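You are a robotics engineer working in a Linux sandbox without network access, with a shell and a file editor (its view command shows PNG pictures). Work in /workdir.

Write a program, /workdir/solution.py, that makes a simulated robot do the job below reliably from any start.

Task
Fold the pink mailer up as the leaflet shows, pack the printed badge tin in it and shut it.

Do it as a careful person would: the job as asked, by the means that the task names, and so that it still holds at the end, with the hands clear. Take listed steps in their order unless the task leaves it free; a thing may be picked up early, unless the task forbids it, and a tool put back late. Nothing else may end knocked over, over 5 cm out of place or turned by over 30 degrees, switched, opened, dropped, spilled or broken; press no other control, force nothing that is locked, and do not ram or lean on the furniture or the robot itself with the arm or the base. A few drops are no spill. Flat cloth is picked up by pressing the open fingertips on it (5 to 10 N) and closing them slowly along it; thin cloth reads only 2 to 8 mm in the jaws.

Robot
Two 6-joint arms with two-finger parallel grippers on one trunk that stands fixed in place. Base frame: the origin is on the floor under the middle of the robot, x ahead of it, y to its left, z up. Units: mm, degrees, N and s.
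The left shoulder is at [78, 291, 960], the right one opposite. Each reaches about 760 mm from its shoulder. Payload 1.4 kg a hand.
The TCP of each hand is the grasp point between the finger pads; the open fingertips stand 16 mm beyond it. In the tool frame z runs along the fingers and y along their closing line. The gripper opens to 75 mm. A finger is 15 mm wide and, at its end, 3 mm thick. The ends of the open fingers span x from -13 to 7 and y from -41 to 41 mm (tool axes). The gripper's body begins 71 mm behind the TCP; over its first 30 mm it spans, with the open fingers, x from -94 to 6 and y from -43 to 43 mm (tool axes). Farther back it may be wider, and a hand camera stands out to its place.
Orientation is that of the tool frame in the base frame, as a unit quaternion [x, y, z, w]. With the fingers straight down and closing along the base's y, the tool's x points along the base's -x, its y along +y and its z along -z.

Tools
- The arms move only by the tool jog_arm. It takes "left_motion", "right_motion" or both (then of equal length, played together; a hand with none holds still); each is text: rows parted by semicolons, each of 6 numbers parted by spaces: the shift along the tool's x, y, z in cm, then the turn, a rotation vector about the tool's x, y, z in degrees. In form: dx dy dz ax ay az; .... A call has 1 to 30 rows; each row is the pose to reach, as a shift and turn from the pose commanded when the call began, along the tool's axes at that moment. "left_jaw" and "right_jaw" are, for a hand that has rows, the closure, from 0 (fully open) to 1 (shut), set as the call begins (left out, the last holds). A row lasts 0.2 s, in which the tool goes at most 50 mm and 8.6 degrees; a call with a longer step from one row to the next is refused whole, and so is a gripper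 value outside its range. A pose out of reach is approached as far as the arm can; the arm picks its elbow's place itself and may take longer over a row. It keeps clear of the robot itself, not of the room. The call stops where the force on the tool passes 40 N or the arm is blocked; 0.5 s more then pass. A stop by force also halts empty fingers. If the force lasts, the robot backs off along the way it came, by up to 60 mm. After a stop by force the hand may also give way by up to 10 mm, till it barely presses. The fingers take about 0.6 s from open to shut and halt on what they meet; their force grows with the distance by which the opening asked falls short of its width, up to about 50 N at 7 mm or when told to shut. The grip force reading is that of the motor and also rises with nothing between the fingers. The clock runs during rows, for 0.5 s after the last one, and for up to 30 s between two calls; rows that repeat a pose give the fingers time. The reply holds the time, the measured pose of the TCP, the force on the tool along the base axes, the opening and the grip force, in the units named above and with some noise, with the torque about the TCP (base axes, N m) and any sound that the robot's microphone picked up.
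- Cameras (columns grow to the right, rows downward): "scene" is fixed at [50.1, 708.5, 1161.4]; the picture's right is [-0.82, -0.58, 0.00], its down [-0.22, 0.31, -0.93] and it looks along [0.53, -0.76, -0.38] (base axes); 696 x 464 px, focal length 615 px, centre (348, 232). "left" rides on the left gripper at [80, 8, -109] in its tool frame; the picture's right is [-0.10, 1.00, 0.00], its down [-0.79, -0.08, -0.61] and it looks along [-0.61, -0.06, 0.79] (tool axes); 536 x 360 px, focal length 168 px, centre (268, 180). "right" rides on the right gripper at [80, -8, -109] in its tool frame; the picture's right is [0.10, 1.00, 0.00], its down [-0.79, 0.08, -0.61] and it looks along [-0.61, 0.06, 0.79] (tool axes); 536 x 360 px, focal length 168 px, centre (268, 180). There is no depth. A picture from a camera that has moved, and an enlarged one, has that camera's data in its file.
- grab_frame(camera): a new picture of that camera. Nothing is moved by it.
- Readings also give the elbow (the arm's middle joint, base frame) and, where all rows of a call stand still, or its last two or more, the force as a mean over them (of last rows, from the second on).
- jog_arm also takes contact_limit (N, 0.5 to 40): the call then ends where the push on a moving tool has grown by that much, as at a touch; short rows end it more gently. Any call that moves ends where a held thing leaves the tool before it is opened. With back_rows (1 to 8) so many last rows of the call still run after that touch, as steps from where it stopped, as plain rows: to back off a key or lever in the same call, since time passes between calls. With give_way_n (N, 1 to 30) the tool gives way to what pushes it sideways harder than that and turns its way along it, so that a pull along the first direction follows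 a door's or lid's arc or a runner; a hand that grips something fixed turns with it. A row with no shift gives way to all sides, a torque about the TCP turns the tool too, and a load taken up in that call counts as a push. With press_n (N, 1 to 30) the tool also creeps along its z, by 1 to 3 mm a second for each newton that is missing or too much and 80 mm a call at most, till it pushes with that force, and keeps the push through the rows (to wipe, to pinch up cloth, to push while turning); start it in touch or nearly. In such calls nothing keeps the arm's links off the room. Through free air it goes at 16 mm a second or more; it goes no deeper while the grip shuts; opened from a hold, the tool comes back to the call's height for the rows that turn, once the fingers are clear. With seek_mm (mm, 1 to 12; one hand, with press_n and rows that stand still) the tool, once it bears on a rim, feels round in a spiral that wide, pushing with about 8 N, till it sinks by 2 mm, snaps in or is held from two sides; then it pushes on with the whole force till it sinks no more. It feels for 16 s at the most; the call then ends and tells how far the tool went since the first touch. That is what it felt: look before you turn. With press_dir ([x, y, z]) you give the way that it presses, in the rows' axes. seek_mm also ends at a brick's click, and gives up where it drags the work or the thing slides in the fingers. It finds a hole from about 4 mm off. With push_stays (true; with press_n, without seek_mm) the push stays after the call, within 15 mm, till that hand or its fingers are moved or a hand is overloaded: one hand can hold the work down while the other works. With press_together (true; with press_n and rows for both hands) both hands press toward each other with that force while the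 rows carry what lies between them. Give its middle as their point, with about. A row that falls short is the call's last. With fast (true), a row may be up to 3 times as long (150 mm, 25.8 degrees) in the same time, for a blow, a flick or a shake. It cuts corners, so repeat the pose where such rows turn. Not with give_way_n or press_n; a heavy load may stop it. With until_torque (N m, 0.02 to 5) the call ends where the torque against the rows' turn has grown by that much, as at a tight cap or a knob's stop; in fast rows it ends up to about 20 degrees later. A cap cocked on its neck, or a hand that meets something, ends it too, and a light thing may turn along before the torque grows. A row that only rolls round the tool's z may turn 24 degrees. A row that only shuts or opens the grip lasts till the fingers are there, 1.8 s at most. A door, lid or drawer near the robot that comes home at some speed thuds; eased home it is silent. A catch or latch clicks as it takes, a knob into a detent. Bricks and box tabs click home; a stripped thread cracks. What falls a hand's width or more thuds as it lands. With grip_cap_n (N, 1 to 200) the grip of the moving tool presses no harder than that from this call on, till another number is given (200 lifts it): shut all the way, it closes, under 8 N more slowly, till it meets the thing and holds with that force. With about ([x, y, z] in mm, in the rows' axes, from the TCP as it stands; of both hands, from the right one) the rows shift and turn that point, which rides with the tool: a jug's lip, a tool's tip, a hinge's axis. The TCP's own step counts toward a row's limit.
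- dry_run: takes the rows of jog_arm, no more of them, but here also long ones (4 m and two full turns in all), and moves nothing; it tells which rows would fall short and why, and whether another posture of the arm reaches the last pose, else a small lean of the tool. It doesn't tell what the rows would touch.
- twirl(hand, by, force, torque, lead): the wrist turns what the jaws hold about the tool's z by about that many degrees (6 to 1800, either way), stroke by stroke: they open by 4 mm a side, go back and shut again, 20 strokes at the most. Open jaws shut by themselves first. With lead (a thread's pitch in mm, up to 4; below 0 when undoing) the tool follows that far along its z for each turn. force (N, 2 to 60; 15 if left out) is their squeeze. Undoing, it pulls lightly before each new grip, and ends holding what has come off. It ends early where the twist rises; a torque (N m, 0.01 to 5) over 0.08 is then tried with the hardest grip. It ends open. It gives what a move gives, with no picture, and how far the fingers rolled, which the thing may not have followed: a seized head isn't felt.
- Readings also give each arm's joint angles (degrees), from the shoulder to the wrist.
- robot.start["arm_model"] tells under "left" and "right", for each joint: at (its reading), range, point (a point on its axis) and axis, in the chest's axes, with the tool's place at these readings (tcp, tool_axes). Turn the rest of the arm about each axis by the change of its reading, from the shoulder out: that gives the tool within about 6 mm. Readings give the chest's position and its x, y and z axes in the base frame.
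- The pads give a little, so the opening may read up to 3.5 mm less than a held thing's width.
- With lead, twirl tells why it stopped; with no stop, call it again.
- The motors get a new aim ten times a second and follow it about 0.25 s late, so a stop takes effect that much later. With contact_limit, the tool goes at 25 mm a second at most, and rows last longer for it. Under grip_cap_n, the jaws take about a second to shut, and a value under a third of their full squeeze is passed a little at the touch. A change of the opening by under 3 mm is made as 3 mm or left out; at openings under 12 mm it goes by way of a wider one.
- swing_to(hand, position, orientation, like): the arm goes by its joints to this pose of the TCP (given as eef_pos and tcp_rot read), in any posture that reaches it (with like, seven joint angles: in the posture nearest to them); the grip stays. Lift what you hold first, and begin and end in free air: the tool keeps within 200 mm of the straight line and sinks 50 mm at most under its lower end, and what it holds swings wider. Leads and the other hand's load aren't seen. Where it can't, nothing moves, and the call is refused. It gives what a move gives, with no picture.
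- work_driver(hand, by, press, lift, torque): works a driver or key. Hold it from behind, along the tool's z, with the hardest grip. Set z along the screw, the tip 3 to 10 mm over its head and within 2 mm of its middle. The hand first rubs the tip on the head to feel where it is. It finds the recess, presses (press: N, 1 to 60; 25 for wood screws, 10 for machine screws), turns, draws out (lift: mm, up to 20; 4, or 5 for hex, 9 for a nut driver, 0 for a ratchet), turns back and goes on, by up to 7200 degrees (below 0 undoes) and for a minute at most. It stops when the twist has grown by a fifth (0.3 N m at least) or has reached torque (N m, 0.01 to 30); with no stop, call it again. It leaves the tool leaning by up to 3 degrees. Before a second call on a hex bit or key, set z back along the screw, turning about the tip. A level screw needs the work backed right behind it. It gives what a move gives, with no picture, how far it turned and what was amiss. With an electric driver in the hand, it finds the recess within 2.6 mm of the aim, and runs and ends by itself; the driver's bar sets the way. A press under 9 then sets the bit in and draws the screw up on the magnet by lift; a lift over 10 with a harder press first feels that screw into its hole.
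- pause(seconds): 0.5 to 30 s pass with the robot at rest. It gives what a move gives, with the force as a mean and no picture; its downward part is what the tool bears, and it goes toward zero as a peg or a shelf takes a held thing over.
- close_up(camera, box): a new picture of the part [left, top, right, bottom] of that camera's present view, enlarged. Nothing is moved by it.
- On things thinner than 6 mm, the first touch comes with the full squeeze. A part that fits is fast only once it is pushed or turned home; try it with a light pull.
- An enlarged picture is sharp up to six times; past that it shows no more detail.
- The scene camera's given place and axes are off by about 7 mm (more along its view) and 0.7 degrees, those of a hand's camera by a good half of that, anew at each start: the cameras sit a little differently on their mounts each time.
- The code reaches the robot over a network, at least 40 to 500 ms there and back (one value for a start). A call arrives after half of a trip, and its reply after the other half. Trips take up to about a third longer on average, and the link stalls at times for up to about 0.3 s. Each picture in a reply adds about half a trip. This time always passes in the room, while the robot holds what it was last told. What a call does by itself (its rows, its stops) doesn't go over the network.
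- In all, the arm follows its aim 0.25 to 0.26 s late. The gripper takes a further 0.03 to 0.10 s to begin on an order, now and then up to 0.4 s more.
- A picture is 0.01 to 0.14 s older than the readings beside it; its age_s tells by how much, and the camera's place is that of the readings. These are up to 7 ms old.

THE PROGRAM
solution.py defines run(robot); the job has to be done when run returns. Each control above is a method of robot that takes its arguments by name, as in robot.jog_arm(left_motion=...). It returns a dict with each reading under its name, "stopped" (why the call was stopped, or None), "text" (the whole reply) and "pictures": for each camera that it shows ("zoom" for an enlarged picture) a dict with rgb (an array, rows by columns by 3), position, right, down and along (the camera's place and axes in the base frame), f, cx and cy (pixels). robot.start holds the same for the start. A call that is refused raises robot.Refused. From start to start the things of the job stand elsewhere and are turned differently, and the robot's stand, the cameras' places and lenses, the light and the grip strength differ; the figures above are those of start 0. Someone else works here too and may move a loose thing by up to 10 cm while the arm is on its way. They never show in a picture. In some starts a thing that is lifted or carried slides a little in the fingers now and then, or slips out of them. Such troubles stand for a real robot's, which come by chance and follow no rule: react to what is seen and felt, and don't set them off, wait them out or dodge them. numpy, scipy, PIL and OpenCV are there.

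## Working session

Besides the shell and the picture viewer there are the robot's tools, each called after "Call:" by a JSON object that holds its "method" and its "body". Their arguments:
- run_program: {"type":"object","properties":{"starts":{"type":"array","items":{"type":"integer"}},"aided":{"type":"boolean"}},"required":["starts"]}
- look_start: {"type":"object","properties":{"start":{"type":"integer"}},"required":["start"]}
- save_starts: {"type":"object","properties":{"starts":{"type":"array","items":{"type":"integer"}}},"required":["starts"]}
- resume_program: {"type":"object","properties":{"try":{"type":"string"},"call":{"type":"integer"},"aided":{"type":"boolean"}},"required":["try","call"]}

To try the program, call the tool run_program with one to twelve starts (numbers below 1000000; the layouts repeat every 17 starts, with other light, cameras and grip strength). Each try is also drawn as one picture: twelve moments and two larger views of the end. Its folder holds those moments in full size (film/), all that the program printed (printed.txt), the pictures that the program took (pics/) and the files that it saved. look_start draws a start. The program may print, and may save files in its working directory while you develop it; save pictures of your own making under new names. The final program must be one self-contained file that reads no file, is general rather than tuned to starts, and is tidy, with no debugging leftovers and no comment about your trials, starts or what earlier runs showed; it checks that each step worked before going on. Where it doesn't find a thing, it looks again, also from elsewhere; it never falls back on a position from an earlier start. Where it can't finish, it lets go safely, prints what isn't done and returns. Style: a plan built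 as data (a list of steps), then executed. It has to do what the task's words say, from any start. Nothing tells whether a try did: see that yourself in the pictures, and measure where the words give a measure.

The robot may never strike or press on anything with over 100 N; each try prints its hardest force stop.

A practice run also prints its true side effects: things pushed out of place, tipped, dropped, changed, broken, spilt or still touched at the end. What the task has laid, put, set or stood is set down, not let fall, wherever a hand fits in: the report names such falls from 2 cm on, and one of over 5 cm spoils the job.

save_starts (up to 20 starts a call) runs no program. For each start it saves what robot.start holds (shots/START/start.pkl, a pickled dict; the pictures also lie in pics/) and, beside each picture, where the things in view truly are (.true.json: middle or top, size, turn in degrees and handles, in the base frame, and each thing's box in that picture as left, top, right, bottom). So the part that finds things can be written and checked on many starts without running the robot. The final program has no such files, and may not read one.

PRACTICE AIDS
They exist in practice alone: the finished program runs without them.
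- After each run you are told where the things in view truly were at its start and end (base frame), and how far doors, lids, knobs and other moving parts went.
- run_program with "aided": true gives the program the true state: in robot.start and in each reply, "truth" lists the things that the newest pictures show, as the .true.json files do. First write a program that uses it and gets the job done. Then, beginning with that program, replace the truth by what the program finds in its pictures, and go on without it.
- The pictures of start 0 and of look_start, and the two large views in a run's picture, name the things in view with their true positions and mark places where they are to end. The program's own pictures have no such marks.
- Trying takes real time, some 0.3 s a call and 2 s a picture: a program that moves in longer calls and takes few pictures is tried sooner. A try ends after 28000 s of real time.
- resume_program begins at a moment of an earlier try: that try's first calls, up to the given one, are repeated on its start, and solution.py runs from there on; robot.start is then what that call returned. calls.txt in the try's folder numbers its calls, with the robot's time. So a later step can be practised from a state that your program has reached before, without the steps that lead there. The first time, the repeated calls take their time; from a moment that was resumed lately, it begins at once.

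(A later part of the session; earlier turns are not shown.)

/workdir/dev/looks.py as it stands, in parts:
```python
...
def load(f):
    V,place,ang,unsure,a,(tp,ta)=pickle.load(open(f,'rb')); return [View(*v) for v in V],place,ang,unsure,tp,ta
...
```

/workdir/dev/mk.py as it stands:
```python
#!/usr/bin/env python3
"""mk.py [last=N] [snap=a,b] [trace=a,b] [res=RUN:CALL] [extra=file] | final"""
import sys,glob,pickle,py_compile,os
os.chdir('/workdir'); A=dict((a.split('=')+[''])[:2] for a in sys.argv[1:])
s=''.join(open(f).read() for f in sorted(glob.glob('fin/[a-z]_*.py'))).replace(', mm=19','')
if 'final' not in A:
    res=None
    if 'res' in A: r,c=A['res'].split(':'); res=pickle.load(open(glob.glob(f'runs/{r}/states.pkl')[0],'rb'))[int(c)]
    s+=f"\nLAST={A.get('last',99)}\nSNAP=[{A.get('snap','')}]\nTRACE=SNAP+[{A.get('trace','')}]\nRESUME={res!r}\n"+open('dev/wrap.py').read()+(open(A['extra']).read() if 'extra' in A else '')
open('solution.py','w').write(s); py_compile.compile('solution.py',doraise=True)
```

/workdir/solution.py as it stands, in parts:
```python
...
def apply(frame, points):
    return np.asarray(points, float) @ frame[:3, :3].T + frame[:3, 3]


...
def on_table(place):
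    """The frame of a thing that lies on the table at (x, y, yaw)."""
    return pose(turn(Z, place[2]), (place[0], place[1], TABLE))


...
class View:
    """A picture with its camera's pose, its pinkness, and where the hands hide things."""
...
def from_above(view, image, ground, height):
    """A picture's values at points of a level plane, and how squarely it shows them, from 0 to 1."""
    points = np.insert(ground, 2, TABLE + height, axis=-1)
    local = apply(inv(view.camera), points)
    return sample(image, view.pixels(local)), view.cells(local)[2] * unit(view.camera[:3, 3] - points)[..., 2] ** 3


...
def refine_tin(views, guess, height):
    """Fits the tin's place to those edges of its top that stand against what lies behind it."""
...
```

```bash
cd /workdir; ls fin; wc -l fin/*; grep -n "def find_tin" -A95 fin/e_find.py
```

```text
a_kin.py
b_box.py
c_arm.py
d_see.py
e_find.py
f_touch.py
g_job.py
h_lay.py
i_hold.py
j_walls.py
k_lid.py
z_plan.py
  165 fin/a_kin.py
  117 fin/b_box.py
  189 fin/c_arm.py
  184 fin/d_see.py
  166 fin/e_find.py
   43 fin/f_touch.py
  137 fin/g_job.py
  242 fin/h_lay.py
   98 fin/i_hold.py
  351 fin/j_walls.py
  181 fin/k_lid.py
   82 fin/z_plan.py
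 1955 total
67:def find_tin(views, near, within, height=0.0):
68-    """The place of the tin, a white oblong with a pink print, or None if it isn't seen so near to a point."""
69-    around = np.mgrid[-within - 70:within + 70:3.0, -within - 70:within + 70:3.0].transpose(1, 2, 0)
70-    light, printed, count = 0, 0, 0.01
71-    for view in views:
72-        green, square = from_above(view, np.log(view.rgb[..., 1] + 20), around + near, height + TIN[2])
73-        pink = from_above(view, view.pink, around + near, height + TIN[2])[0]
74-        level = cv2.blur(green * square, (75, 75)) / (cv2.blur(square, (75, 75)) + 1e-6)
75-        light = light + square * np.where(pink < 0.1, np.clip(green - level, -0.15, 0.25), 0)
76-        printed, count = printed + square * (pink > 0.3), count + square
77-    light, printed = (np.float32(image / count) for image in (light, printed))
78-    allowed = (norm(around, axis=-1) < within) & (cv2.dilate(cv2.blur(printed, (5, 5)), np.ones((11, 11))) > 0.2)
79-    patch, fits = np.mgrid[-72:73:3.0, -72:73:3.0].transpose(1, 2, 0), []
80-    for yaw in range(-90, 90, 6):
81-        beyond = (abs(patch @ turn(Z, yaw)[:2, :2]) - TIN[:2] / 2).max(-1)
82-        border, ring = (beyond < 0) & (beyond > -12), (beyond > 4) & (beyond < 16)
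83-        score = cv2.filter2D(light, -1, border / border.sum() - ring / ring.sum()) * allowed
84-        fits.append((score.max(), *(around + near).reshape(-1, 2)[score.argmax()], yaw))
85-    return refine_tin(views, np.array(max(fits)[1:]), height) if max(fits)[0] > 0.14 else None
86-
87-
88-def refine_tin(views, guess, height):
89-    """Fits the tin's place to those edges of its top that stand against what lies behind it."""
90-    def pixels(view, place, points):
91-        return view.pixels(apply(inv(view.camera) @ on_table(place), points + (height + TIN[2]) * Z))
92-
93-    place, out = guess, np.cross(TIN_RIM[:, 3:], Z)
94-    for reach in (7, 4, 2):
95-        edges = []
96-        for view in views:
97-            frame = inv(view.camera) @ shifted(on_table(place), 0, 0, height + TIN[2])
98-            far = (unit(inv(frame)[:3, 3] - TIN_RIM[:, :3]) * out).sum(1) < 0.1
99-            point, way = np.hsplit(TIN_RIM[far & view.cells(apply(frame, TIN_RIM[:, :3]))[2]], 2)
100-            if len(point):
101-                pixel, green = pixels(view, place, point), view.rgb[..., 1] / 255
102-                normal = unit(pixels(view, place, point + way) - pixel)[:, ::-1] * (-1, 1)
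103-                offset, steep = nearest_drop(green, green / 2, pixel, normal, reach)
104-                edges.append((view, point, pixel + normal * offset[:, None], normal * (steep[:, None] > 0.02)))
105-        if edges:
106-            place = robust_step(lambda x: np.concatenate(
107-                [((pixels(view, x, point) - pixel) * normal).sum(1) for view, point, pixel, normal in edges]),
108-                place, guess, np.full(3, 6.0), reach / 3)[0]
109-    return place
110-
111-
112-class Stand(namedtuple("Stand", "frame right left")):
113-    """The leaflet's stand: the frame of its sloping face, x pointing into it, and its ends along y."""
114-
115-    def clearance(self, points):
116-        x, y, _ = np.moveaxis(apply(inv(self.frame), points), -1, 0)
117-        return np.max([-x, self.right - y, y - self.left], 0)
118-
119-
120-def stand_frame(x, yaw, slope):
121-    return pose(turn(Z, yaw) @ turn(Y, slope), (x, 0, TABLE))
122-
123-
124-def find_stand(views, place):
125-    """The leaflet's stand: the sloping plane on which all views agree about its pink drawings."""
126-    drawings = []
127-    for view in views:
128-        camera = inv(on_table(place)) @ view.camera
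129-        rays = view.rays(np.mgrid[:view.size[0], :view.size[1]].T) @ camera[:3, :3].T
130-        blank = panel_at(camera[:3, 3] + rays * camera[2, 3] / np.maximum(-rays[..., 2:], 0.01)) >= 0
131-        blank = cv2.dilate(blank.astype(np.uint8), np.ones((9, 9))) > 0
132-        drawings.append((view.pink > 0.12) & (view.pink < 0.5) & ~blank)
133-    sheet = np.mgrid[0:1, -300:700:8, 15:200:8].reshape(3, -1).T
134-
135-    def accord(plane):
136-        pink, other = 0, 0
137-        for view, drawing in zip(views, drawings):
138-            row, column, shown = view.cells(apply(inv(view.camera) @ stand_frame(*plane), sheet))
139-            pink, other = pink + (shown & drawing[row, column]), other + (shown & ~drawing[row, column])
140-        return pink * (pink - 1 - 0.3 * other)
141-
142-    def discord(plane):
143-        return -accord(plane).sum()
144-
145-    best = min(itertools.product(range(440, 940, 20), range(-28, 29, 7), [32]), key=discord)
146-    simplex = best + np.vstack([np.zeros(3), np.diag([10, 4, 4])])
147-    fit = minimize(discord, best, method="Nelder-Mead", options={"initial_simplex": simplex, "maxfev": 120})
148-    if fit.fun > -300:
149-        raise Setback("the leaflet's stand is not to be seen")
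150-    drawn = sheet[accord(fit.x) > 0.3 * accord(fit.x).max(), 1]
151-    return Stand(stand_frame(*fit.x), drawn.min() - 50, drawn.max() + 50)
152-
153-
154-def find_table_edge(views, axis, start, span):
155-    """Where the table or the sight of it ends, from a start toward the robot (axis 0) or to the right (axis 1)."""
156-    along = np.arange(start, start - 330, -3.0)
157-    ground = np.stack(np.meshgrid(along, np.arange(*span, 4.0), indexing="ij"), -1)[..., ::1 - 2 * axis]
158-    line, count = 0, 0
159-    for view in views:
160-        colour, square = from_above(view, np.log(view.rgb + 20), ground, 0)
161-        square = np.minimum(square[2:], square[:-2]) * (from_above(view, view.pink, ground, 0)[0][:-2] < 0.08)
162-        line, count = line + square * (abs(colour[2:] - colour[:-2]).max(-1) > 0.06), count + square
```

```bash
cd /workdir; grep -n "def tin_in_box" -B2 -A110 fin/j_walls.py; grep -n "def take_tin" -B40 -A90 fin/h_lay.py
```

```text
323-# ---------------------------------------------------------------- packing
324-
325:def tin_in_box(job):
326-    """Looks whether the tin lies in the box, clear of where the lid's flaps will come down."""
327-    lookouts = [stance("right", 40, -15, 130, tilt, 5, 90) for tilt in (5, 20, 35)]
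328-    job.travel("right", max(lookouts, key=lambda tool: min(job.ease("right", job.frame @ tool), 8)), FULL_GAP)
329-    view = job.view(job.shoot("right"))
330-    job.look()
331-    seen = find_tin([view], job.place[:2], 50, BOARD)
332-    if seen is None:
333-        return False
334-    job.tin = seen
335-    return (abs(apply(inv(job.frame) @ on_table(seen), TIN_RIM[:, :3]) - 6 * Y)[:, :2] < (79, 56)).all()
336-
337-
338-def pack_tin(job):
339-    """Sets the tin down in the box, with the wrist leant away from the upright lid on the way."""
340-    if job.attempt and tin_in_box(job):
341-        return
342-    outside = norm((job.tin - job.place)[:2]) > 60
343-    goal = shifted(take_tin(job, job.place, ANY_TILT if outside else STEEP, (6,)), 0, 3, BOARD)
344-    leant = at_tip(turn(X, 5) @ goal[:3, :3], tip_of(goal) + 2 * Y)
345-    over_the_wall = [(245, 0, 14), (175, 0, 88), (0, 0, 88)] if outside else []
346-    way = [shifted(leant, *by) for by in (*over_the_wall, (0, 0, 6))]
347-    carry_tin(job, shifted(job.here("right"), 0, 0, 14), *way, goal)
348-    if not tin_in_box(job):
349-        raise Setback("the tin is not seen to lie in the box")
350-
351-
139-def lies_at(site):
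140-    return lambda job: close_to(job.place, getattr(job, site))
141-
142-
143-# ---------------------------------------------------------------- the tin
144-
145-ANY_TILT, STEEP = (-10, 5, 20, 35), (0, 10)
146-
147-
148-def tin_room(job):
149-    """Gives, for a place of the tin, how far it is from all that the mailer and the hands will pass over."""
150-    lane = np.mgrid[0:251:10, -120:71:10, 0:1].reshape(3, -1).T
151-    places = sum(drag_course(job), [off_stand(job, job.flat_site), job.flat_site])
152-    busy = np.vstack([apply(on_table(place), RIM[RIM_OUTERMOST]) for place in places]
153-                     + [apply(on_table(job.box_site), lane)])
154-    return lambda tin: (abs(apply(inv(on_table(tin)), busy)[:, :2]) - TIN[:2] / 2).max(1).min()
155-
156-
157-def tin_grip(job, tilts, leans, *places):
158-    """The easiest grip on the tin, in its own frame, for taking it between places, with its ease."""
159-    grips = [at_tip(turn(Z, half) @ attitude("right", tilt, lean, 90), (0, 0, 9))
160-             for half, tilt, lean in itertools.product((0, 180), tilts, leans)]
161-    eases = [min(job.ease("right", shifted(on_table(place) @ grip, 0, 0, z)) for place in places for z in (0, 60))
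162-             for grip in grips]
163-    return max(zip(eases, grips), key=lambda option: min(option[0], 10) + option[0] / 50 - 30 * abs(option[1][2, 1]))
164-
165-
166-def seek_tin(job):
167-    views = []
168-    for y in (0, -120, 120):
169-        point = (np.clip(job.tin[0] - 60, 340, 430), np.clip(job.tin[1] + y, -380, -150), TABLE + 150)
170-        job.play({"right": Move(job.route("right", at_tip(turn(Z, y / 4) @ HAND_DOWN, point)), FULL_GAP)}, 40)
171-        views.append(job.view(job.shoot("right")))
172-        tin = find_tin(views, job.tin[:2], 140 * len(views))
173-        if tin is not None:
174-            job.tin = tin
175-            return
176-    raise Setback("the tin is not to be seen")
177-
178-
179:def take_tin(job, place, tilts, leans):
180-    """Grips the tin so that it can be set down at a place, either way round; gives the tool's pose there."""
181-    for _ in range(4):
182-        goals = sorted((np.add(place, half * Z) for half in (0, 180)), key=lambda goal: -cos(goal[2] - job.tin[2]))
183-        options = [(*tin_grip(job, tilts, leans, job.tin, goal), goal) for goal in goals]
184-        ease, grip, goal = max(options, key=lambda option: min(option[0], 10))
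185-        if ease < 1:
186-            raise Setback("the tin is out of reach")
187-        tool = inv(job.frame) @ on_table(job.tin) @ grip
188-        job.travel("right", shifted(tool, 0, 0, 60), FULL_GAP)
189-        seen = find_tin([job.view(job.shoot("right"))], job.tin[:2], 130)
190-        if seen is None:
191-            seek_tin(job)
192-            continue
193-        off, job.tin = seen - job.tin, seen
194-        if norm(off[:2]) < 5 and abs(sin(off[2])) < 0.09:
195-            job.move("right", tool, mm=12)
196-            job.move("right", gap=TIN[1] - 5)
197-            check_tin_held(job)
198-            job.arms["right"].gripping = True
199-            return inv(job.frame) @ on_table(goal) @ grip
200-    raise Setback("the tin doesn't stay where it is seen")
201-
202-
203-def check_tin_held(job):
204-    if not -3 < job.arms["right"].gap - TIN[1] < 4:
205-        raise Setback("the tin is not in the fingers")
206-
207-
208-def carry_tin(job, *path):
209-    """Takes the gripped tin along a path and sets it down at its end."""
210-    arm = job.arms["right"]
211-    grip = inv(arm.aim) @ on_table(job.tin)
212-    try:
213-        for tool in path:
214-            job.play({"right": Move(job.route("right", job.frame @ tool))})
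215-            check_tin_held(job)
216-    finally:
217-        tin = arm.tool @ grip
218-        job.tin = np.r_[tin[:2, 3], math.degrees(math.atan2(tin[1, 0], tin[0, 0]))]
219-    job.move("right", push=-3 * Z)
220-    job.move("right", gap=TIN[1] + 9, push=NO_PUSH)
221-    job.lift("right", 80)
222-
223-
224-def park_tin(job):
225-    room = tin_room(job)
226-
227-    def merit(place):
228-        corners = apply(on_table(place), TIN_RIM[:, :3])
229-        return min(room(place), job.stand.clearance(corners).min() - 15, corners[:, 1].min() - job.right_edge,
230-                   corners[:, 0].min() - job.front_edge, 30) - norm(np.subtract(place[:2], (470, -250))) / 20
231-
232-    if job.attempt:
233-        seek_tin(job)
234-    if room(job.tin) < 15:
235-        x, y, _ = max(itertools.product(range(330, 551, 15), range(-380, -179, 15), [90]), key=merit)
236-        goal = take_tin(job, (x, y, 90), ANY_TILT, (0, -12, 12))
237-        carry_tin(job, shifted(job.here("right"), 0, 0, 14), shifted(goal, 0, 0, 14), goal)
238-        seek_tin(job)
239-    if room(job.tin) < 5:
240-        raise Setback("the tin is still in the way")
241-
242-
```

```bash
cd /workdir; cat fin/d_see.py | sed -n 1,90p; sed -n 1,66p fin/e_find.py; ls runs/*/tin*.pkl | wc -l
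```

```text
# ---------------------------------------------------------------- seeing the mailer

DIRECTIONS = 16
Rim = namedtuple("Rim", "panel point round pixel normal weight")


def sample(image, pixels):
    pixels = pixels.astype(np.float32)
    return cv2.remap(image, pixels[..., 0], pixels[..., 1], cv2.INTER_LINEAR, borderMode=cv2.BORDER_REPLICATE)


def nearest_drop(level, strength, pixels, normals, reach):
    """How far along each normal the picture falls most steeply, and how steeply by the second measure."""
    along = np.arange(-reach - 1.5, reach + 1.6, 0.5)
    lines = pixels[:, None] + normals[:, None] * along[:, None]
    drop, steep = (values[:, :-2] - values[:, 2:] for values in (sample(level, lines), sample(strength, lines)))
    along = along[1:-1]
    peaks = (steep >= np.roll(steep, 1, 1)) & (steep >= np.roll(steep, -1, 1)) & (abs(along) <= reach)
    best = (np.minimum(steep, 0.08) * peaks * np.exp(-(along / reach) ** 2)).argmax(1)
    rows = np.arange(len(best))
    share = np.clip(drop - 0.4 * drop[rows, best, None], 1e-9, None) * (abs(along - along[best, None]) < 1.6)
    return share @ along / share.sum(1), (steep * peaks)[rows, best]


class View:
    """A picture with its camera's pose, its pinkness, and where the hands hide things."""

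    def __init__(self, picture, camera, balls):
        self.camera, self.f = camera, picture["f"]
        self.centre = np.array([picture["cx"], picture["cy"]]) - 0.5
        self.rgb = cv2.GaussianBlur(picture["rgb"].astype(np.float32), (0, 0), 0.7)
        self.size = np.array(self.rgb.shape[1::-1])
        red, green, blue = cv2.split(self.rgb)
        self.tint = red + 0.7 * blue - 1.7 * green
        self.pink = self.tint / (red + 25)
        self.free = self.depth_of_balls(apply(inv(camera), balls[:, :3]), balls[:, 3])
        self.to_edge = self.edge_distances()

    def depth_of_balls(self, centres, radii):
        centres, radii = (v[norm(centres, axis=1) > radii + 20] for v in (centres, radii))
        rays = unit(self.rays(np.mgrid[1.5:self.size[0]:4, 1.5:self.size[1]:4].T))
        reach = rays @ centres.T
        met = (reach > 0) & (norm(centres, axis=1) ** 2 - reach ** 2 < radii ** 2)
        depth = np.where(met, (reach - radii) * rays[..., 2:], 1e4).min(-1).astype(np.float32)
        return cv2.resize(cv2.erode(depth, None), self.size, interpolation=cv2.INTER_NEAREST)

    def edge_distances(self):
        """For each direction, the distance from each pixel to a place where pink ends in that direction."""
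        dx, dy = (cv2.Sobel(self.pink, cv2.CV_32F, *order) for order in ((1, 0), (0, 1)))
        edge = cv2.Canny((dx * 1000).astype(np.int16), (dy * 1000).astype(np.int16), 140, 220, L2gradient=True) > 0
        edge &= cv2.dilate(self.pink, np.ones((5, 5))) > 0.1
        way = np.arctan2(-dy, -dx) * DIRECTIONS / math.tau
        off = [abs((way - k + DIRECTIONS / 2) % DIRECTIONS - DIRECTIONS / 2) > 1.1 for k in range(DIRECTIONS)]
        return np.array([cv2.distanceTransform((other | ~edge).astype(np.uint8), cv2.DIST_L2, 3) for other in off])

    def rays(self, pixels):
        return np.insert((pixels - self.centre) / self.f, 2, 1, axis=-1)

    def pixels(self, local):
        return local[..., :2] / np.maximum(local[..., 2:], 1) * self.f + self.centre

    def cells(self, local):
        """Row and column of points given in the camera's frame, and which of them are in plain view."""
        pixels = self.pixels(local)
        column, row = np.moveaxis(np.clip(pixels + 0.5, 0, self.size - 1).astype(int), -1, 0)
        shown = (pixels > 2).all(-1) & (pixels < self.size - 3).all(-1)
        return row, column, shown & (local[..., 2] > 20) & (local[..., 2] < self.free[row, column])

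    def rim(self, frames, chosen=True):
        """The points of the mailer's rims at which pink should be seen to end; frames are in the camera's frame."""
        back = inv(frames)
        eyes = back[:, :3, 3]
        eye = eyes[RIM_PANEL]
        point = RIM + np.outer(np.where(RIM_CUT, eye[:, 2] > BOARD / 2, 0.5), BOARD * Z)
        local = carried(frames, RIM_PANEL, point)
        keep = chosen & self.cells(local)[2] & (abs(unit(eye - point)[:, 2]) > 0.08)
        panel, way, cut, point, local, eye = (v[keep] for v in (RIM_PANEL, RIM_WAY, RIM_CUT, point, local, eye))
        pixel = self.pixels(local)
        run = self.pixels(carried(frames, panel, point + way)) - pixel
        normal = unit(run)[:, ::-1] * (-1, 1) * np.sign(eye[:, 2:] - BOARD / 2)
        band = ((self.pixels(carried(frames, panel, point * (1, 1, -1) + BOARD * Z)) - pixel) * normal).sum(1)
        scale = self.f / local[:, 2]

        def depth_of_card(pixels):
            rays = self.rays(pixels) @ frames[:, :3, :3]
            depth = (BOARD / 2 - eyes[:, 2:]) / (rays[..., 2] + 1e-9)
            number = np.arange(len(frames))[:, None]
            met = (panel_at(eyes[:, None] + rays * depth[..., None]) == number) & (depth > 0) & (panel != number)
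            return np.where(met, depth, np.inf).min(0)

# ---------------------------------------------------------------- finding things, and the arms' errors

CELL = 4.0
GROUND = np.mgrid[0:900:CELL, -560:720:CELL].transpose(1, 2, 0)
Sighting = namedtuple("Sighting", "shot camera weight")


def from_above(view, image, ground, height):
    """A picture's values at points of a level plane, and how squarely it shows them, from 0 to 1."""
    points = np.insert(ground, 2, TABLE + height, axis=-1)
    local = apply(inv(view.camera), points)
    return sample(image, view.pixels(local)), view.cells(local)[2] * unit(view.camera[:3, 3] - points)[..., 2] ** 3


def find_blank(views):
    """The rough place of the flat blank: where its shape covers most pink and least else."""
    votes, count = 0, 0.05
    for view in views:
        pink, shown = from_above(view, view.pink, GROUND, BOARD)
        votes, count = votes + np.sign(pink - 0.1) * shown, count + shown
    around = np.mgrid[-280:281:CELL, -280:281:CELL].transpose(1, 2, 0)
    fits = []
    for yaw in range(-270, 90, 4):
        shape = (panel_at(around @ turn(Z, yaw)[:2, :2]) >= 0).astype(np.float32)
        score = cv2.filter2D(np.float32(votes / count), -1, shape / shape.sum(), borderType=cv2.BORDER_CONSTANT)
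        fits.append((score.max(), *GROUND.reshape(-1, 2)[score.argmax()], yaw))
    if max(fits)[0] < 0.25:
        raise Setback("the flat mailer is not to be seen")
    return np.array(max(fits)[1:])


def sight_blank(shot, view, place):
    """The camera's pose in the frame of the flat blank, from the blank's rim alone; None if it doesn't fit."""
    flat, x = standing(place, {}), np.zeros(6)
    for reach in (24, 18, 13, 9, 6, 4, 3, 2, 2):
        rim, share = view.match(inv(view.camera @ from_six(x)) @ flat, reach, RIM_OUTERMOST)
        x, information = robust_step(lambda x: view.misses(inv(view.camera @ from_six(x)) @ flat, rim),
                                     x, np.zeros(6), np.repeat([30.0, 5.0], 3), reach / 8)
    if share < 0.8 or len(rim.panel) < 70:
        return None
    doubt = inv(information) + np.diag(np.repeat([0.3, 0.1], 3) ** 2)
    return Sighting(shot, inv(on_table(place)) @ view.camera @ from_six(x), inv(np.linalg.cholesky(doubt)))


def fit_errors(rounds, places):
    """Both arms' errors from rounds of sightings, the blank's place in each round, and the misfit of the last."""
    size = 2 * len(ERRORS)

    def misses(x):
        errors = dict(zip(HANDS, x[:size].reshape(2, -1)))
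        parts = [(errors[hand] - ERRORS) / ERRORS_SPREAD for hand in HANDS]
        for sightings, place in zip(rounds, x[size:].reshape(-1, 3)):
            parts += [weight @ to_six(inv(on_table(place) @ camera) @ true_camera(shot, errors[shot.hand]))
                      for shot, camera, weight in sightings]
        return np.concatenate(parts)

    fit = least_squares(misses, np.r_[ERRORS, ERRORS, np.ravel(places)], method="lm", ftol=1e-3)
    misfit = np.sqrt(np.mean(fit.fun[-6 * len(rounds[-1]):] ** 2))
    return dict(zip(HANDS, fit.x[:size].reshape(2, -1))), list(fit.x[size:].reshape(-1, 3)), misfit


TIN = np.array([95.0, 55.0, 24.0])
TIN_RIM = np.array(list(along_outline(TIN[:2] / 2 * [(1, -1), (1, 1), (-1, 1), (-1, -1)], 3)))
TIN_RIM = TIN_RIM[(abs(TIN_RIM[:, :2]) < TIN[:2] / 2 - 12).any(1)]


372
```

```bash
cd /workdir; cat > tmp/t1.py <<'E'
import pickle,numpy as np,cv2,sys
ims=[]
for n in (446,472,474,508,512,546):
    v,a,k,t=pickle.load(open(f'runs/082_start119/tin{n}.pkl','rb'))
    print(n,a,k)
    ims.append(np.asarray(v[-1][0]['rgb']).astype(np.uint8))
im=np.vstack([np.hstack(ims[:3]),np.hstack(ims[3:])])
cv2.imwrite('tmp/t1.png',im[...,::-1])
E
python3 tmp/t1.py
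```

```text
446 (array([399.37684702,  44.10605854]), 50, 2.8) {}
472 (array([399.38687715,  43.91385594]), 50, 2.8) {}
474 (array([405.8387697 ,   5.96906295]), 130) {}
508 (array([399.57472703,  43.95515685]), 50, 2.8) {}
512 (array([331.1456347 , -63.32044174]), 140) {}
546 (array([400.03985854,  44.24922785]), 50, 2.8) {}
```

View /workdir/tmp/t1.png

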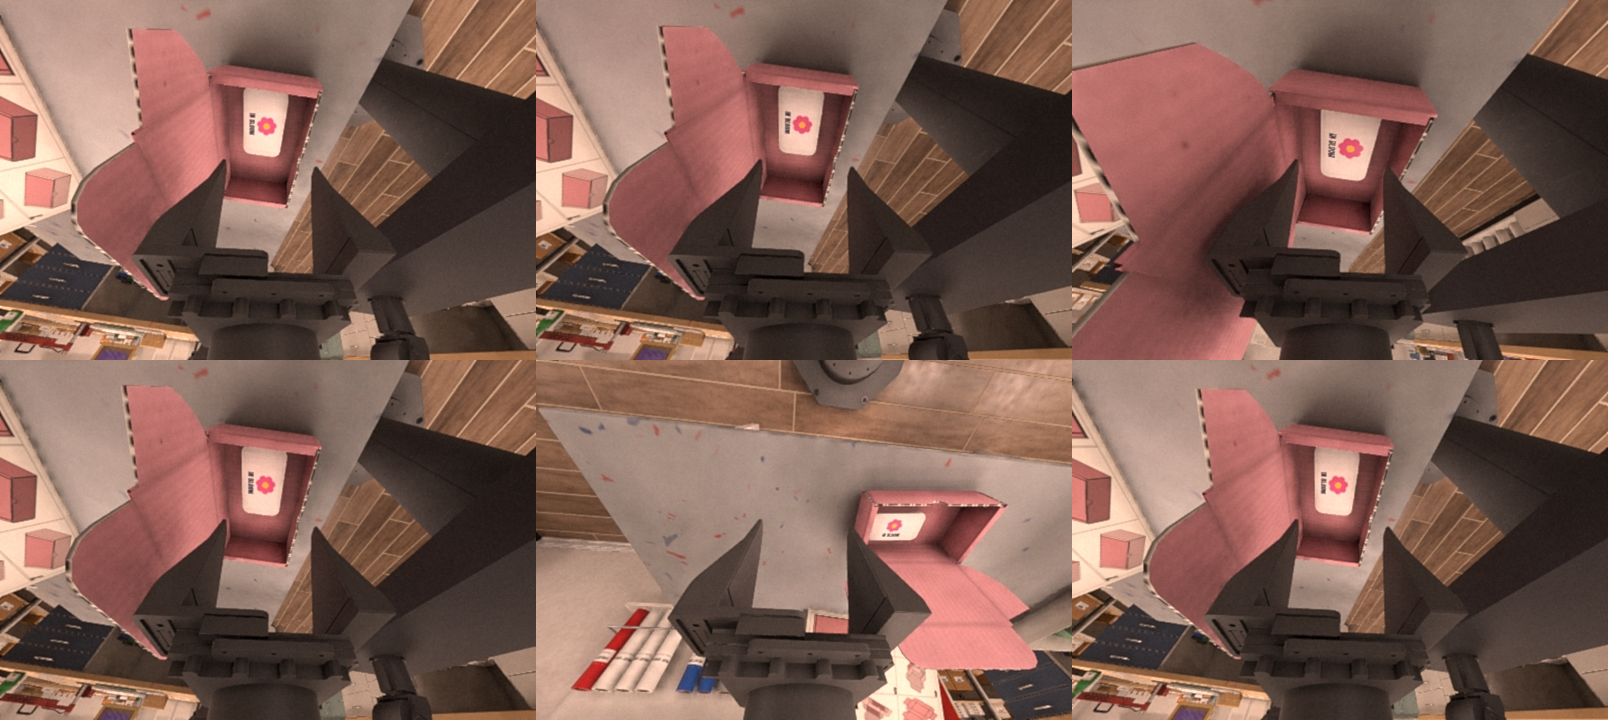

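```bash
cd /workdir; python3 dev/mk.py final >/dev/null; cat > tmp/t2.py <<'E'
import pickle,numpy as np,cv2,sys,glob
sys.path.insert(0,'.')
import solution as S
from multiprocessing import Pool
def one(f):
    v,a,k,t=pickle.load(open(f,'rb'))
    return f,a,t
fs=sorted(glob.glob('runs/082_start119/tin*.pkl'))
for f in fs[:3]:
    print(one(f))
E
python3 tmp/t2.py | cut -c1-1500; nproc
```

```text
('runs/082_start119/tin024.pkl', (array([ 499.55828774, -180.10145193]), 130), {'name': 'printed badge tin', 'centre': [498.0, -179.0, 752.0], 'size': [95.0, 55.0, 24.0], 'yaw': 51.0, 'tilt': 0, 'foot_top_z': [740.0, 764.0], 'n': 24})
('runs/082_start119/tin034.pkl', (array([ 538.18060519, -263.77848625]), 140), {'name': 'printed badge tin', 'centre': [534.0, -259.0, 752.0], 'size': [95.0, 55.0, 24.0], 'yaw': 90.0, 'tilt': 0, 'foot_top_z': [740.0, 764.0], 'n': 34})
('runs/082_start119/tin426.pkl', (array([ 535.95437233, -260.36181227]), 130), {'name': 'printed badge tin', 'centre': [534.0, -259.0, 752.0], 'size': [95.0, 55.0, 24.0], 'yaw': 90.0, 'tilt': 0, 'foot_top_z': [740.0, 764.0], 'n': 426})
2
```

```bash
cd /workdir; cat > tmp/t2.py <<'E'
import pickle,numpy as np,cv2,sys,glob
sys.path.insert(0,'.')
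import solution as S
from multiprocessing import Pool
S.View.edge_distances=lambda s:None
def one(f):
    try:
        v,a,k,t=pickle.load(open(f,'rb'))
        view=S.View(*v[-1])
    except Exception as e:
        return f,None
    if not t or t.get('n')!=int(f[-7:-4]): return f,None
    c=t['centre']; T=S.on_table((c[0],c[1],t['yaw']))
    g=np.mgrid[-38:39:3.,-18:19:3.,0:1].reshape(3,-1).T
    p=S.apply(T,g)[:,:2]
    pk,sq=S.from_above(view,view.pink,p[None],t['foot_top_z'][1]-S.TABLE)
    pk=pk[sq>0]
    if len(pk)<20: return f,None
    return f,(t['foot_top_z'][0]>741.5,np.percentile(pk,25),np.percentile(pk,50),np.percentile(pk,97))
if __name__=='__main__':
    fs=sorted(glob.glob('runs/*/tin*.pkl'))
    r=[x for x in Pool(2).map(one,fs) if x[1]]
    for inb in (0,1):
        q=[x for x in r if x[1][0]==inb]
        a=np.array([x[1][1:] for x in q]); print(inb,len(q),np.percentile(a,[0,10,50,90,100],axis=0).round(3))
    for f,x in r:
        if x[0]: print(f,np.round(x[1:],3))
E
python3 tmp/t2.py
```

```text
0 271 [[-0.046 -0.044  0.064]
 [-0.026 -0.023  0.511]
 [-0.005 -0.     0.607]
 [ 0.022  0.027  0.643]
 [ 0.091  0.096  0.671]]
1 98 [[-0.024 -0.012  0.344]
 [-0.004  0.004  0.513]
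 [ 0.029  0.036  0.603]
 [ 0.08   0.119  0.634]
 [ 0.279  0.361  0.647]]
runs/052_start11/tin491.pkl [0.02  0.023 0.616]
runs/052_start15/tin410.pkl [-0.011 -0.007  0.571]
runs/054_start15/tin434.pkl [-0.011 -0.008  0.572]
runs/057_start0/tin432.pkl [0.03  0.032 0.613]
runs/057_start5/tin436.pkl [0.016 0.021 0.592]
runs/057_start6/tin421.pkl [0.065 0.075 0.634]
runs/057_start8/tin431.pkl [0.034 0.039 0.62 ]
runs/057_start9/tin419.pkl [0.038 0.041 0.634]
runs/059_start1/tin500.pkl [0.021 0.028 0.619]
runs/059_start10/tin468.pkl [0.014 0.017 0.612]
runs/059_start12/tin491.pkl [0.042 0.048 0.625]
runs/059_start13/tin505.pkl [0.005 0.011 0.588]
runs/059_start14/tin478.pkl [0.029 0.034 0.595]
runs/059_start2/tin515.pkl [0.031 0.034 0.615]
runs/059_start3/tin516.pkl [0.069 0.074 0.595]
runs/059_start5/tin497.pkl [0.012 0.018 0.588]
runs/059_start7/tin468.pkl [0.032 0.039 0.537]
runs/062_start0/tin459.pkl [0.028 0.031 0.606]
runs/062_start10/tin442.pkl [0.01  0.014 0.614]
runs/062_start12/tin473.pkl [0.039 0.043 0.621]
runs/062_start13/tin453.pkl [0.009 0.016 0.592]
runs/062_start16/tin485.pkl [0.002 0.006 0.586]
runs/062_start4/tin563.pkl [0.005 0.009 0.615]
runs/062_start5/tin452.pkl [0.016 0.022 0.588]
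runs/062_start7/tin452.pkl [0.041 0.05  0.519]
runs/065_start18/tin443.pkl [-0.009 -0.005  0.607]
runs/065_start19/tin504.pkl [0.    0.005 0.599]
runs/065_start20/tin471.pkl [-0.001  0.001  0.521]
runs/065_start21/tin528.pkl [0.024 0.027 0.627]
runs/065_start23/tin470.pkl [-0.016 -0.012  0.604]
runs/065_start24/tin427.pkl [-0.005  0.007  0.53 ]
runs/065_start25/tin450.pkl [-0.005  0.001  0.582]
runs/065_start26/tin466.pkl [0.042 0.048 0.621]
runs/065_start28/tin543.pkl [0.01  0.013 0.569]
runs/065_start31/tin427.pkl [-0.012 -0.009  0.602]
runs/065_start32/tin490.pkl [0.028 0.034 0.601]
runs/065_start33/tin460.pkl [0.021 0.024 0.595]
runs/066_start19/tin461.pkl [0.032 0.037 0.621]
runs/066_start34/tin440.pkl [0.001 0.008 0.599]
runs/066_start36/tin462.pkl [0.055 0.058 0.592]
runs/066_start39/tin442.pkl [0.016 0.021 0.614]
runs/066_start40/tin432.pkl [-0.01  -0.007  0.628]
runs/066_start44/tin419.pkl [0.025 0.031 0.568]
runs/066_start45/tin516.pkl [0.032 0.037 0.628]
runs/066_start46/tin441.pkl [0.042 0.046 0.604]
runs/066_start47/tin430.pkl [0.027 0.031 0.59 ]
runs/066_start49/tin440.pkl [0.009 0.015 0.599]
runs/066_start50/tin439.pkl [0.032 0.037 0.619]
runs/068_start51/tin497.pkl [0.006 0.008 0.602]
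runs/068_start54/tin509.pkl [0.015 0.021 0.577]
runs/068_start65/tin488.pkl [0.054 0.06  0.57 ]
runs/074_start85/tin475.pkl [0.066 0.068 0.614]
runs/074_start86/tin475.pkl [0.049 0.054 0.646]
runs/074_start87/tin486.pkl [0.016 0.027 0.616]
runs/074_start88/tin511.pkl [-0.001  0.003  0.598]
runs/074_start89/tin553.pkl [0.059 0.063 0.647]
runs/074_start90/tin456.pkl [0.031 0.035 0.627]
runs/074_start91/tin462.pkl [0.04  0.044 0.595]
runs/074_start93/tin483.pkl [0.008 0.013 0.614]
runs/074_start94/tin473.pkl [0.04  0.048 0.601]
runs/074_start96/tin515.pkl [0.003 0.007 0.578]
runs/074_start97/tin486.pkl [-0.017 -0.011  0.592]
runs/080_start106/tin590.pkl [0.019 0.025 0.619]
runs/080_start1704/tin585.pkl [0.005 0.011 0.612]
runs/080_start96/tin541.pkl [0.01  0.03  0.374]
runs/080_start96/tin567.pkl [0.007 0.01  0.509]
runs/080_start96/tin593.pkl [0.007 0.01  0.51 ]
runs/080_start98/tin499.pkl [0.002 0.008 0.555]
runs/082_start119/tin446.pkl [0.04  0.095 0.626]
runs/082_start119/tin472.pkl [0.113 0.118 0.647]
runs/082_start119/tin474.pkl [0.111 0.127 0.618]
runs/082_start119/tin476.pkl [0.117 0.217 0.378]
runs/082_start119/tin478.pkl [0.075 0.113 0.552]
runs/082_start119/tin480.pkl [0.062 0.111 0.634]
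runs/082_start119/tin482.pkl [0.211 0.299 0.353]
runs/082_start119/tin508.pkl [0.094 0.138 0.647]
runs/082_start119/tin510.pkl [0.279 0.361 0.379]
runs/082_start119/tin512.pkl [0.023 0.063 0.515]
runs/082_start119/tin514.pkl [-0.024  0.141  0.405]
runs/082_start119/tin516.pkl [0.064 0.111 0.543]
runs/082_start119/tin518.pkl [0.06  0.108 0.615]
runs/082_start119/tin520.pkl [0.181 0.283 0.344]
runs/082_start119/tin546.pkl [0.063 0.122 0.638]
runs/082_start119/tin548.pkl [0.109 0.117 0.63 ]
runs/082_start119/tin550.pkl [0.109 0.3   0.378]
runs/082_start119/tin552.pkl [0.063 0.107 0.546]
runs/082_start119/tin554.pkl [0.037 0.084 0.625]
runs/082_start119/tin556.pkl [0.177 0.277 0.35 ]
runs/082_start123/tin580.pkl [0.011 0.015 0.609]
runs/082_start1721/tin565.pkl [0.045 0.053 0.599]
runs/082_start1738/tin530.pkl [-0.004  0.059  0.628]
runs/082_start1738/tin556.pkl [0.056 0.064 0.634]
runs/082_start1738/tin558.pkl [0.053 0.064 0.645]
runs/082_start1738/tin574.pkl [0.051 0.056 0.615]
runs/082_start1755/tin529.pkl [0.039 0.048 0.639]
runs/082_start1755/tin555.pkl [0.039 0.048 0.641]
runs/082_start1755/tin557.pkl [0.028 0.053 0.619]
runs/082_start1755/tin573.pkl [0.033 0.039 0.626]
```

```bash
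cd /workdir; cat > tmp/t3.py <<'E'
import pickle,numpy as np,cv2,sys,glob,inspect
sys.path.insert(0,'.')
import solution as S
from multiprocessing import Pool
cv2.setNumThreads(1)
S.View.edge_distances=lambda s:None
src=inspect.getsource(S.find_tin).replace('return refine_tin(views, np.array(max(fits)[1:]), height) if max(fits)[0] > 0.14 else None','return max(fits)[0], refine_tin(views, np.array(max(fits)[1:]), height)')
V={}
for th in (0.1,0.2):
    d=dict(vars(S)); exec(src.replace('pink < 0.1','pink < %g'%th),d); V[th]=d['find_tin']
def one(f):
    try:
        v,a,k,t=pickle.load(open(f,'rb'))
        views=[S.View(*x) for x in v]
    except Exception as e:
        return f,None
    c=t['centre']; out=[]
    for th,fn in V.items():
        s,p=fn(views,*a,**k)
        out+= [s,np.hypot(*(p[:2]-c[:2]))]
    return f,(t['foot_top_z'][0]>741.5,t.get('n')==int(f[-7:-4]),np.hypot(*(a[0]-np.array(c[:2])))<a[1],*out)
if __name__=='__main__':
    fs=sorted(glob.glob('runs/*/tin*.pkl'))
    r=[x for x in Pool(2).map(one,fs) if x[1]]
    a=np.array([x[1] for x in r])
    print(len(a),np.percentile(a[:,3:],[0,5,50,90],axis=0).round(2))
    for f,x in r:
        if x[3]<0.18 or x[5]<0.18 or x[4]>8 or x[6]>8: print(f,[int(q) for q in x[:3]],np.round(x[3:],2))
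E
time python3 tmp/t3.py
```

```text
372 [[ 0.    0.27  0.    0.27]
 [ 0.09  2.9   0.17  2.83]
 [ 0.3   5.98  0.3   5.87]
 [ 0.34 15.11  0.34 12.51]]
runs/057_start1/tin034.pkl [0, 1, 1] [ 0.34 10.55  0.34 10.55]
runs/057_start6/tin409.pkl [0, 1, 1] [0.29 9.87 0.3  9.87]
runs/057_start7/tin024.pkl [0, 1, 1] [ 0.31 15.22  0.31 15.22]
runs/057_start7/tin034.pkl [0, 1, 1] [ 0.34 14.25  0.34 14.23]
runs/057_start8/tin419.pkl [0, 1, 1] [0.31 8.01 0.32 8.01]
runs/059_start1/tin036.pkl [0, 1, 1] [ 0.34 10.69  0.34 10.69]
runs/059_start1/tin466.pkl [0, 1, 1] [ 0.32 11.79  0.32 11.79]
runs/059_start13/tin505.pkl [1, 1, 1] [0.23 9.71 0.23 9.71]
runs/059_start3/tin516.pkl [1, 1, 1] [0.22 9.21 0.23 9.21]
runs/059_start4/tin034.pkl [0, 1, 1] [0.34 9.2  0.34 9.2 ]
runs/059_start7/tin024.pkl [0, 1, 1] [ 0.31 15.4   0.31 15.4 ]
runs/059_start7/tin034.pkl [0, 1, 1] [ 0.34 14.08  0.34 14.08]
runs/059_start7/tin434.pkl [0, 1, 1] [ 0.31 13.1   0.31 13.1 ]
runs/059_start7/tin468.pkl [1, 1, 1] [ 0.23 16.39  0.23 16.39]
runs/062_start13/tin453.pkl [1, 1, 1] [0.23 9.76 0.23 9.76]
runs/062_start16/tin485.pkl [1, 1, 1] [0.23 8.37 0.23 8.37]
runs/062_start4/tin036.pkl [0, 1, 1] [0.33 9.74 0.33 9.74]
runs/062_start7/tin024.pkl [0, 1, 1] [ 0.31 15.27  0.31 15.27]
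runs/062_start7/tin034.pkl [0, 1, 1] [ 0.33 13.73  0.34 13.73]
runs/062_start7/tin418.pkl [0, 1, 1] [ 0.32 12.51  0.32 12.51]
runs/062_start7/tin452.pkl [1, 1, 1] [ 0.22 16.79  0.23 16.79]
runs/065_start18/tin024.pkl [0, 1, 1] [0.31 9.03 0.31 9.03]
runs/065_start18/tin034.pkl [0, 1, 1] [ 0.33 13.51  0.33 13.51]
runs/065_start18/tin430.pkl [0, 1, 1] [ 0.32 15.28  0.32 15.28]
runs/065_start19/tin487.pkl [0, 1, 0] [3.0000e-02 2.7759e+02 4.0000e-02 2.7799e+02]
runs/065_start23/tin034.pkl [0, 1, 1] [0.32 8.55 0.32 8.55]
runs/065_start23/tin457.pkl [0, 1, 1] [ 0.27 10.29  0.27 10.29]
runs/065_start24/tin024.pkl [0, 1, 1] [ 0.31 16.92  0.31 16.92]
runs/065_start24/tin034.pkl [0, 1, 1] [ 0.32 15.93  0.32 15.93]
runs/065_start24/tin414.pkl [0, 1, 1] [ 0.28 14.88  0.28 14.88]
runs/065_start24/tin427.pkl [1, 1, 1] [ 0.24 18.88  0.24 18.83]
runs/065_start26/tin451.pkl [0, 1, 1] [0.29 8.68 0.3  8.68]
runs/065_start31/tin034.pkl [0, 1, 1] [0.32 9.32 0.32 9.32]
runs/065_start31/tin414.pkl [0, 1, 1] [0.27 9.59 0.27 9.59]
runs/065_start31/tin427.pkl [1, 1, 1] [0.23 8.86 0.23 8.86]
runs/065_start32/tin024.pkl [0, 1, 1] [0.3  8.64 0.3  8.64]
runs/065_start32/tin477.pkl [0, 1, 1] [0.32 8.2  0.32 8.2 ]
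runs/065_start32/tin490.pkl [1, 1, 1] [0.23 8.34 0.24 8.38]
runs/065_start33/tin460.pkl [1, 1, 1] [0.23 8.33 0.23 8.32]
runs/066_start38/tin036.pkl [0, 1, 1] [0.33 8.2  0.33 8.2 ]
runs/066_start40/tin024.pkl [0, 1, 1] [0.31 8.13 0.31 8.13]
runs/066_start40/tin034.pkl [0, 1, 1] [0.31 9.47 0.31 9.47]
runs/066_start40/tin419.pkl [0, 1, 1] [ 0.27 11.5   0.27 11.5 ]
runs/068_start65/tin451.pkl [0, 1, 1] [0.31 8.08 0.31 8.08]
runs/068_start65/tin471.pkl [0, 1, 0] [2.0000e-02 3.9118e+02 3.0000e-02 3.2849e+02]
runs/068_start65/tin473.pkl [0, 1, 1] [0.27 9.67 0.27 9.67]
runs/068_start65/tin475.pkl [0, 1, 1] [0.3  8.11 0.3  8.11]
runs/074_start86/tin034.pkl [0, 1, 1] [ 0.33 11.05  0.34 11.05]
runs/074_start86/tin462.pkl [0, 1, 1] [ 0.31 13.74  0.31 13.74]
runs/074_start88/tin511.pkl [1, 1, 1] [0.23 9.29 0.23 9.29]
runs/074_start89/tin024.pkl [0, 1, 1] [ -0.  363.3  -0.  363.3]
runs/074_start89/tin038.pkl [0, 1, 1] [0.33 9.9  0.33 9.9 ]
runs/074_start89/tin540.pkl [0, 1, 1] [0.31 8.02 0.31 8.02]
runs/074_start91/tin024.pkl [0, 1, 1] [0.33 8.04 0.33 8.11]
runs/074_start91/tin034.pkl [0, 1, 1] [ 0.33 10.4   0.34 10.4 ]
runs/074_start91/tin449.pkl [0, 1, 1] [ 0.3  12.47  0.3  12.47]
runs/074_start92/tin024.pkl [0, 1, 1] [ 0.3  16.18  0.3  16.18]
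runs/074_start92/tin034.pkl [0, 1, 1] [ 0.35 15.42  0.35 15.42]
runs/074_start97/tin469.pkl [0, 1, 0] [2.0000e-02 3.0669e+02 2.0000e-02 2.8977e+02]
runs/080_start106/tin034.pkl [0, 1, 1] [0.33 9.93 0.33 9.93]
runs/080_start106/tin541.pkl [0, 1, 0] [3.0000e-02 1.3394e+02 3.0000e-02 1.3394e+02]
runs/080_start106/tin567.pkl [0, 1, 0] [4.0000e-02 1.6632e+02 4.0000e-02 1.6632e+02]
runs/080_start106/tin590.pkl [1, 1, 1] [ 0.21 14.66  0.21 14.56]
runs/080_start1704/tin034.pkl [0, 1, 1] [0.34 9.74 0.34 9.74]
runs/080_start1704/tin536.pkl [0, 1, 0] [5.0000e-02 1.4035e+02 5.0000e-02 1.4035e+02]
runs/080_start1704/tin562.pkl [0, 1, 0] [2.0000e-02 1.7314e+02 2.0000e-02 1.7314e+02]
runs/080_start1704/tin585.pkl [1, 1, 1] [ 0.21 15.14  0.21 15.14]
runs/080_start96/tin492.pkl [0, 1, 0] [4.0000e-02 1.3845e+02 4.0000e-02 1.3845e+02]
runs/080_start96/tin518.pkl [0, 1, 0] [4.000e-02 1.611e+02 4.000e-02 1.611e+02]
runs/080_start96/tin520.pkl [0, 1, 1] [ 0.22 10.15  0.23 10.15]
runs/080_start96/tin522.pkl [0, 1, 1] [0.22 9.65 0.23 9.69]
runs/080_start96/tin541.pkl [1, 1, 1] [ 0.17 45.71  0.18 46.07]
runs/080_start96/tin567.pkl [1, 1, 1] [ 0.13  9.1   0.14 10.02]
runs/080_start96/tin593.pkl [1, 1, 1] [0.15 8.26 0.16 8.26]
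runs/080_start98/tin452.pkl [0, 1, 0] [4.0000e-02 1.4118e+02 4.0000e-02 1.4118e+02]
runs/080_start98/tin478.pkl [0, 1, 0] [4.0000e-02 1.6512e+02 4.0000e-02 1.6512e+02]
runs/080_start98/tin480.pkl [0, 1, 1] [0.19 8.7  0.2  7.84]
runs/080_start98/tin499.pkl [1, 1, 1] [ 0.17 13.63  0.17 13.63]
runs/082_start119/tin446.pkl [1, 1, 1] [0.1  2.91 0.22 2.91]
runs/082_start119/tin472.pkl [1, 1, 1] [4.000e-02 5.542e+01 2.100e-01 3.000e+00]
runs/082_start119/tin474.pkl [1, 1, 1] [ 0.15 99.9   0.2   4.22]
runs/082_start119/tin476.pkl [1, 1, 1] [6.000e-02 9.549e+01 8.000e-02 6.072e+01]
runs/082_start119/tin478.pkl [1, 1, 1] [0.08 4.81 0.19 4.84]
runs/082_start119/tin480.pkl [1, 1, 1] [1.0000e-01 1.5505e+02 1.9000e-01 4.8700e+00]
runs/082_start119/tin482.pkl [1, 1, 1] [1.2000e-01 3.4392e+02 1.8000e-01 4.8900e+00]
runs/082_start119/tin508.pkl [1, 1, 1] [ 0.07 52.26  0.21  2.75]
runs/082_start119/tin510.pkl [1, 1, 1] [8.0000e-02 1.1982e+02 8.0000e-02 8.2510e+01]
runs/082_start119/tin512.pkl [1, 1, 1] [0.14 4.04 0.19 4.07]
runs/082_start119/tin514.pkl [1, 1, 1] [0.13 7.24 0.14 7.35]
runs/082_start119/tin516.pkl [1, 1, 1] [0.11 5.06 0.19 5.11]
runs/082_start119/tin518.pkl [1, 1, 1] [1.0000e-01 1.5508e+02 2.0000e-01 5.2300e+00]
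runs/082_start119/tin520.pkl [1, 1, 1] [1.2000e-01 3.4408e+02 1.9000e-01 5.2500e+00]
runs/082_start119/tin546.pkl [1, 1, 1] [ 0.07 39.53  0.21  3.15]
runs/082_start119/tin548.pkl [1, 1, 1] [ 0.14 95.75  0.2   4.5 ]
runs/082_start119/tin550.pkl [1, 1, 1] [6.000e-02 8.116e+01 7.000e-02 6.487e+01]
runs/082_start119/tin552.pkl [1, 1, 1] [0.1  5.59 0.19 5.67]
runs/082_start119/tin554.pkl [1, 1, 1] [0.11 5.49 0.19 5.5 ]
runs/082_start119/tin556.pkl [1, 1, 1] [1.300e-01 3.445e+02 1.900e-01 5.460e+00]
runs/082_start1721/tin034.pkl [0, 1, 1] [0.34 8.47 0.34 8.47]
runs/082_start1738/tin558.pkl [1, 1, 1] [0.19 8.75 0.2  8.75]
runs/082_start1755/tin557.pkl [1, 1, 1] [0.16 7.14 0.17 7.29]
real	0m21.341s
user	0m35.459s
sys	0m4.766s
```

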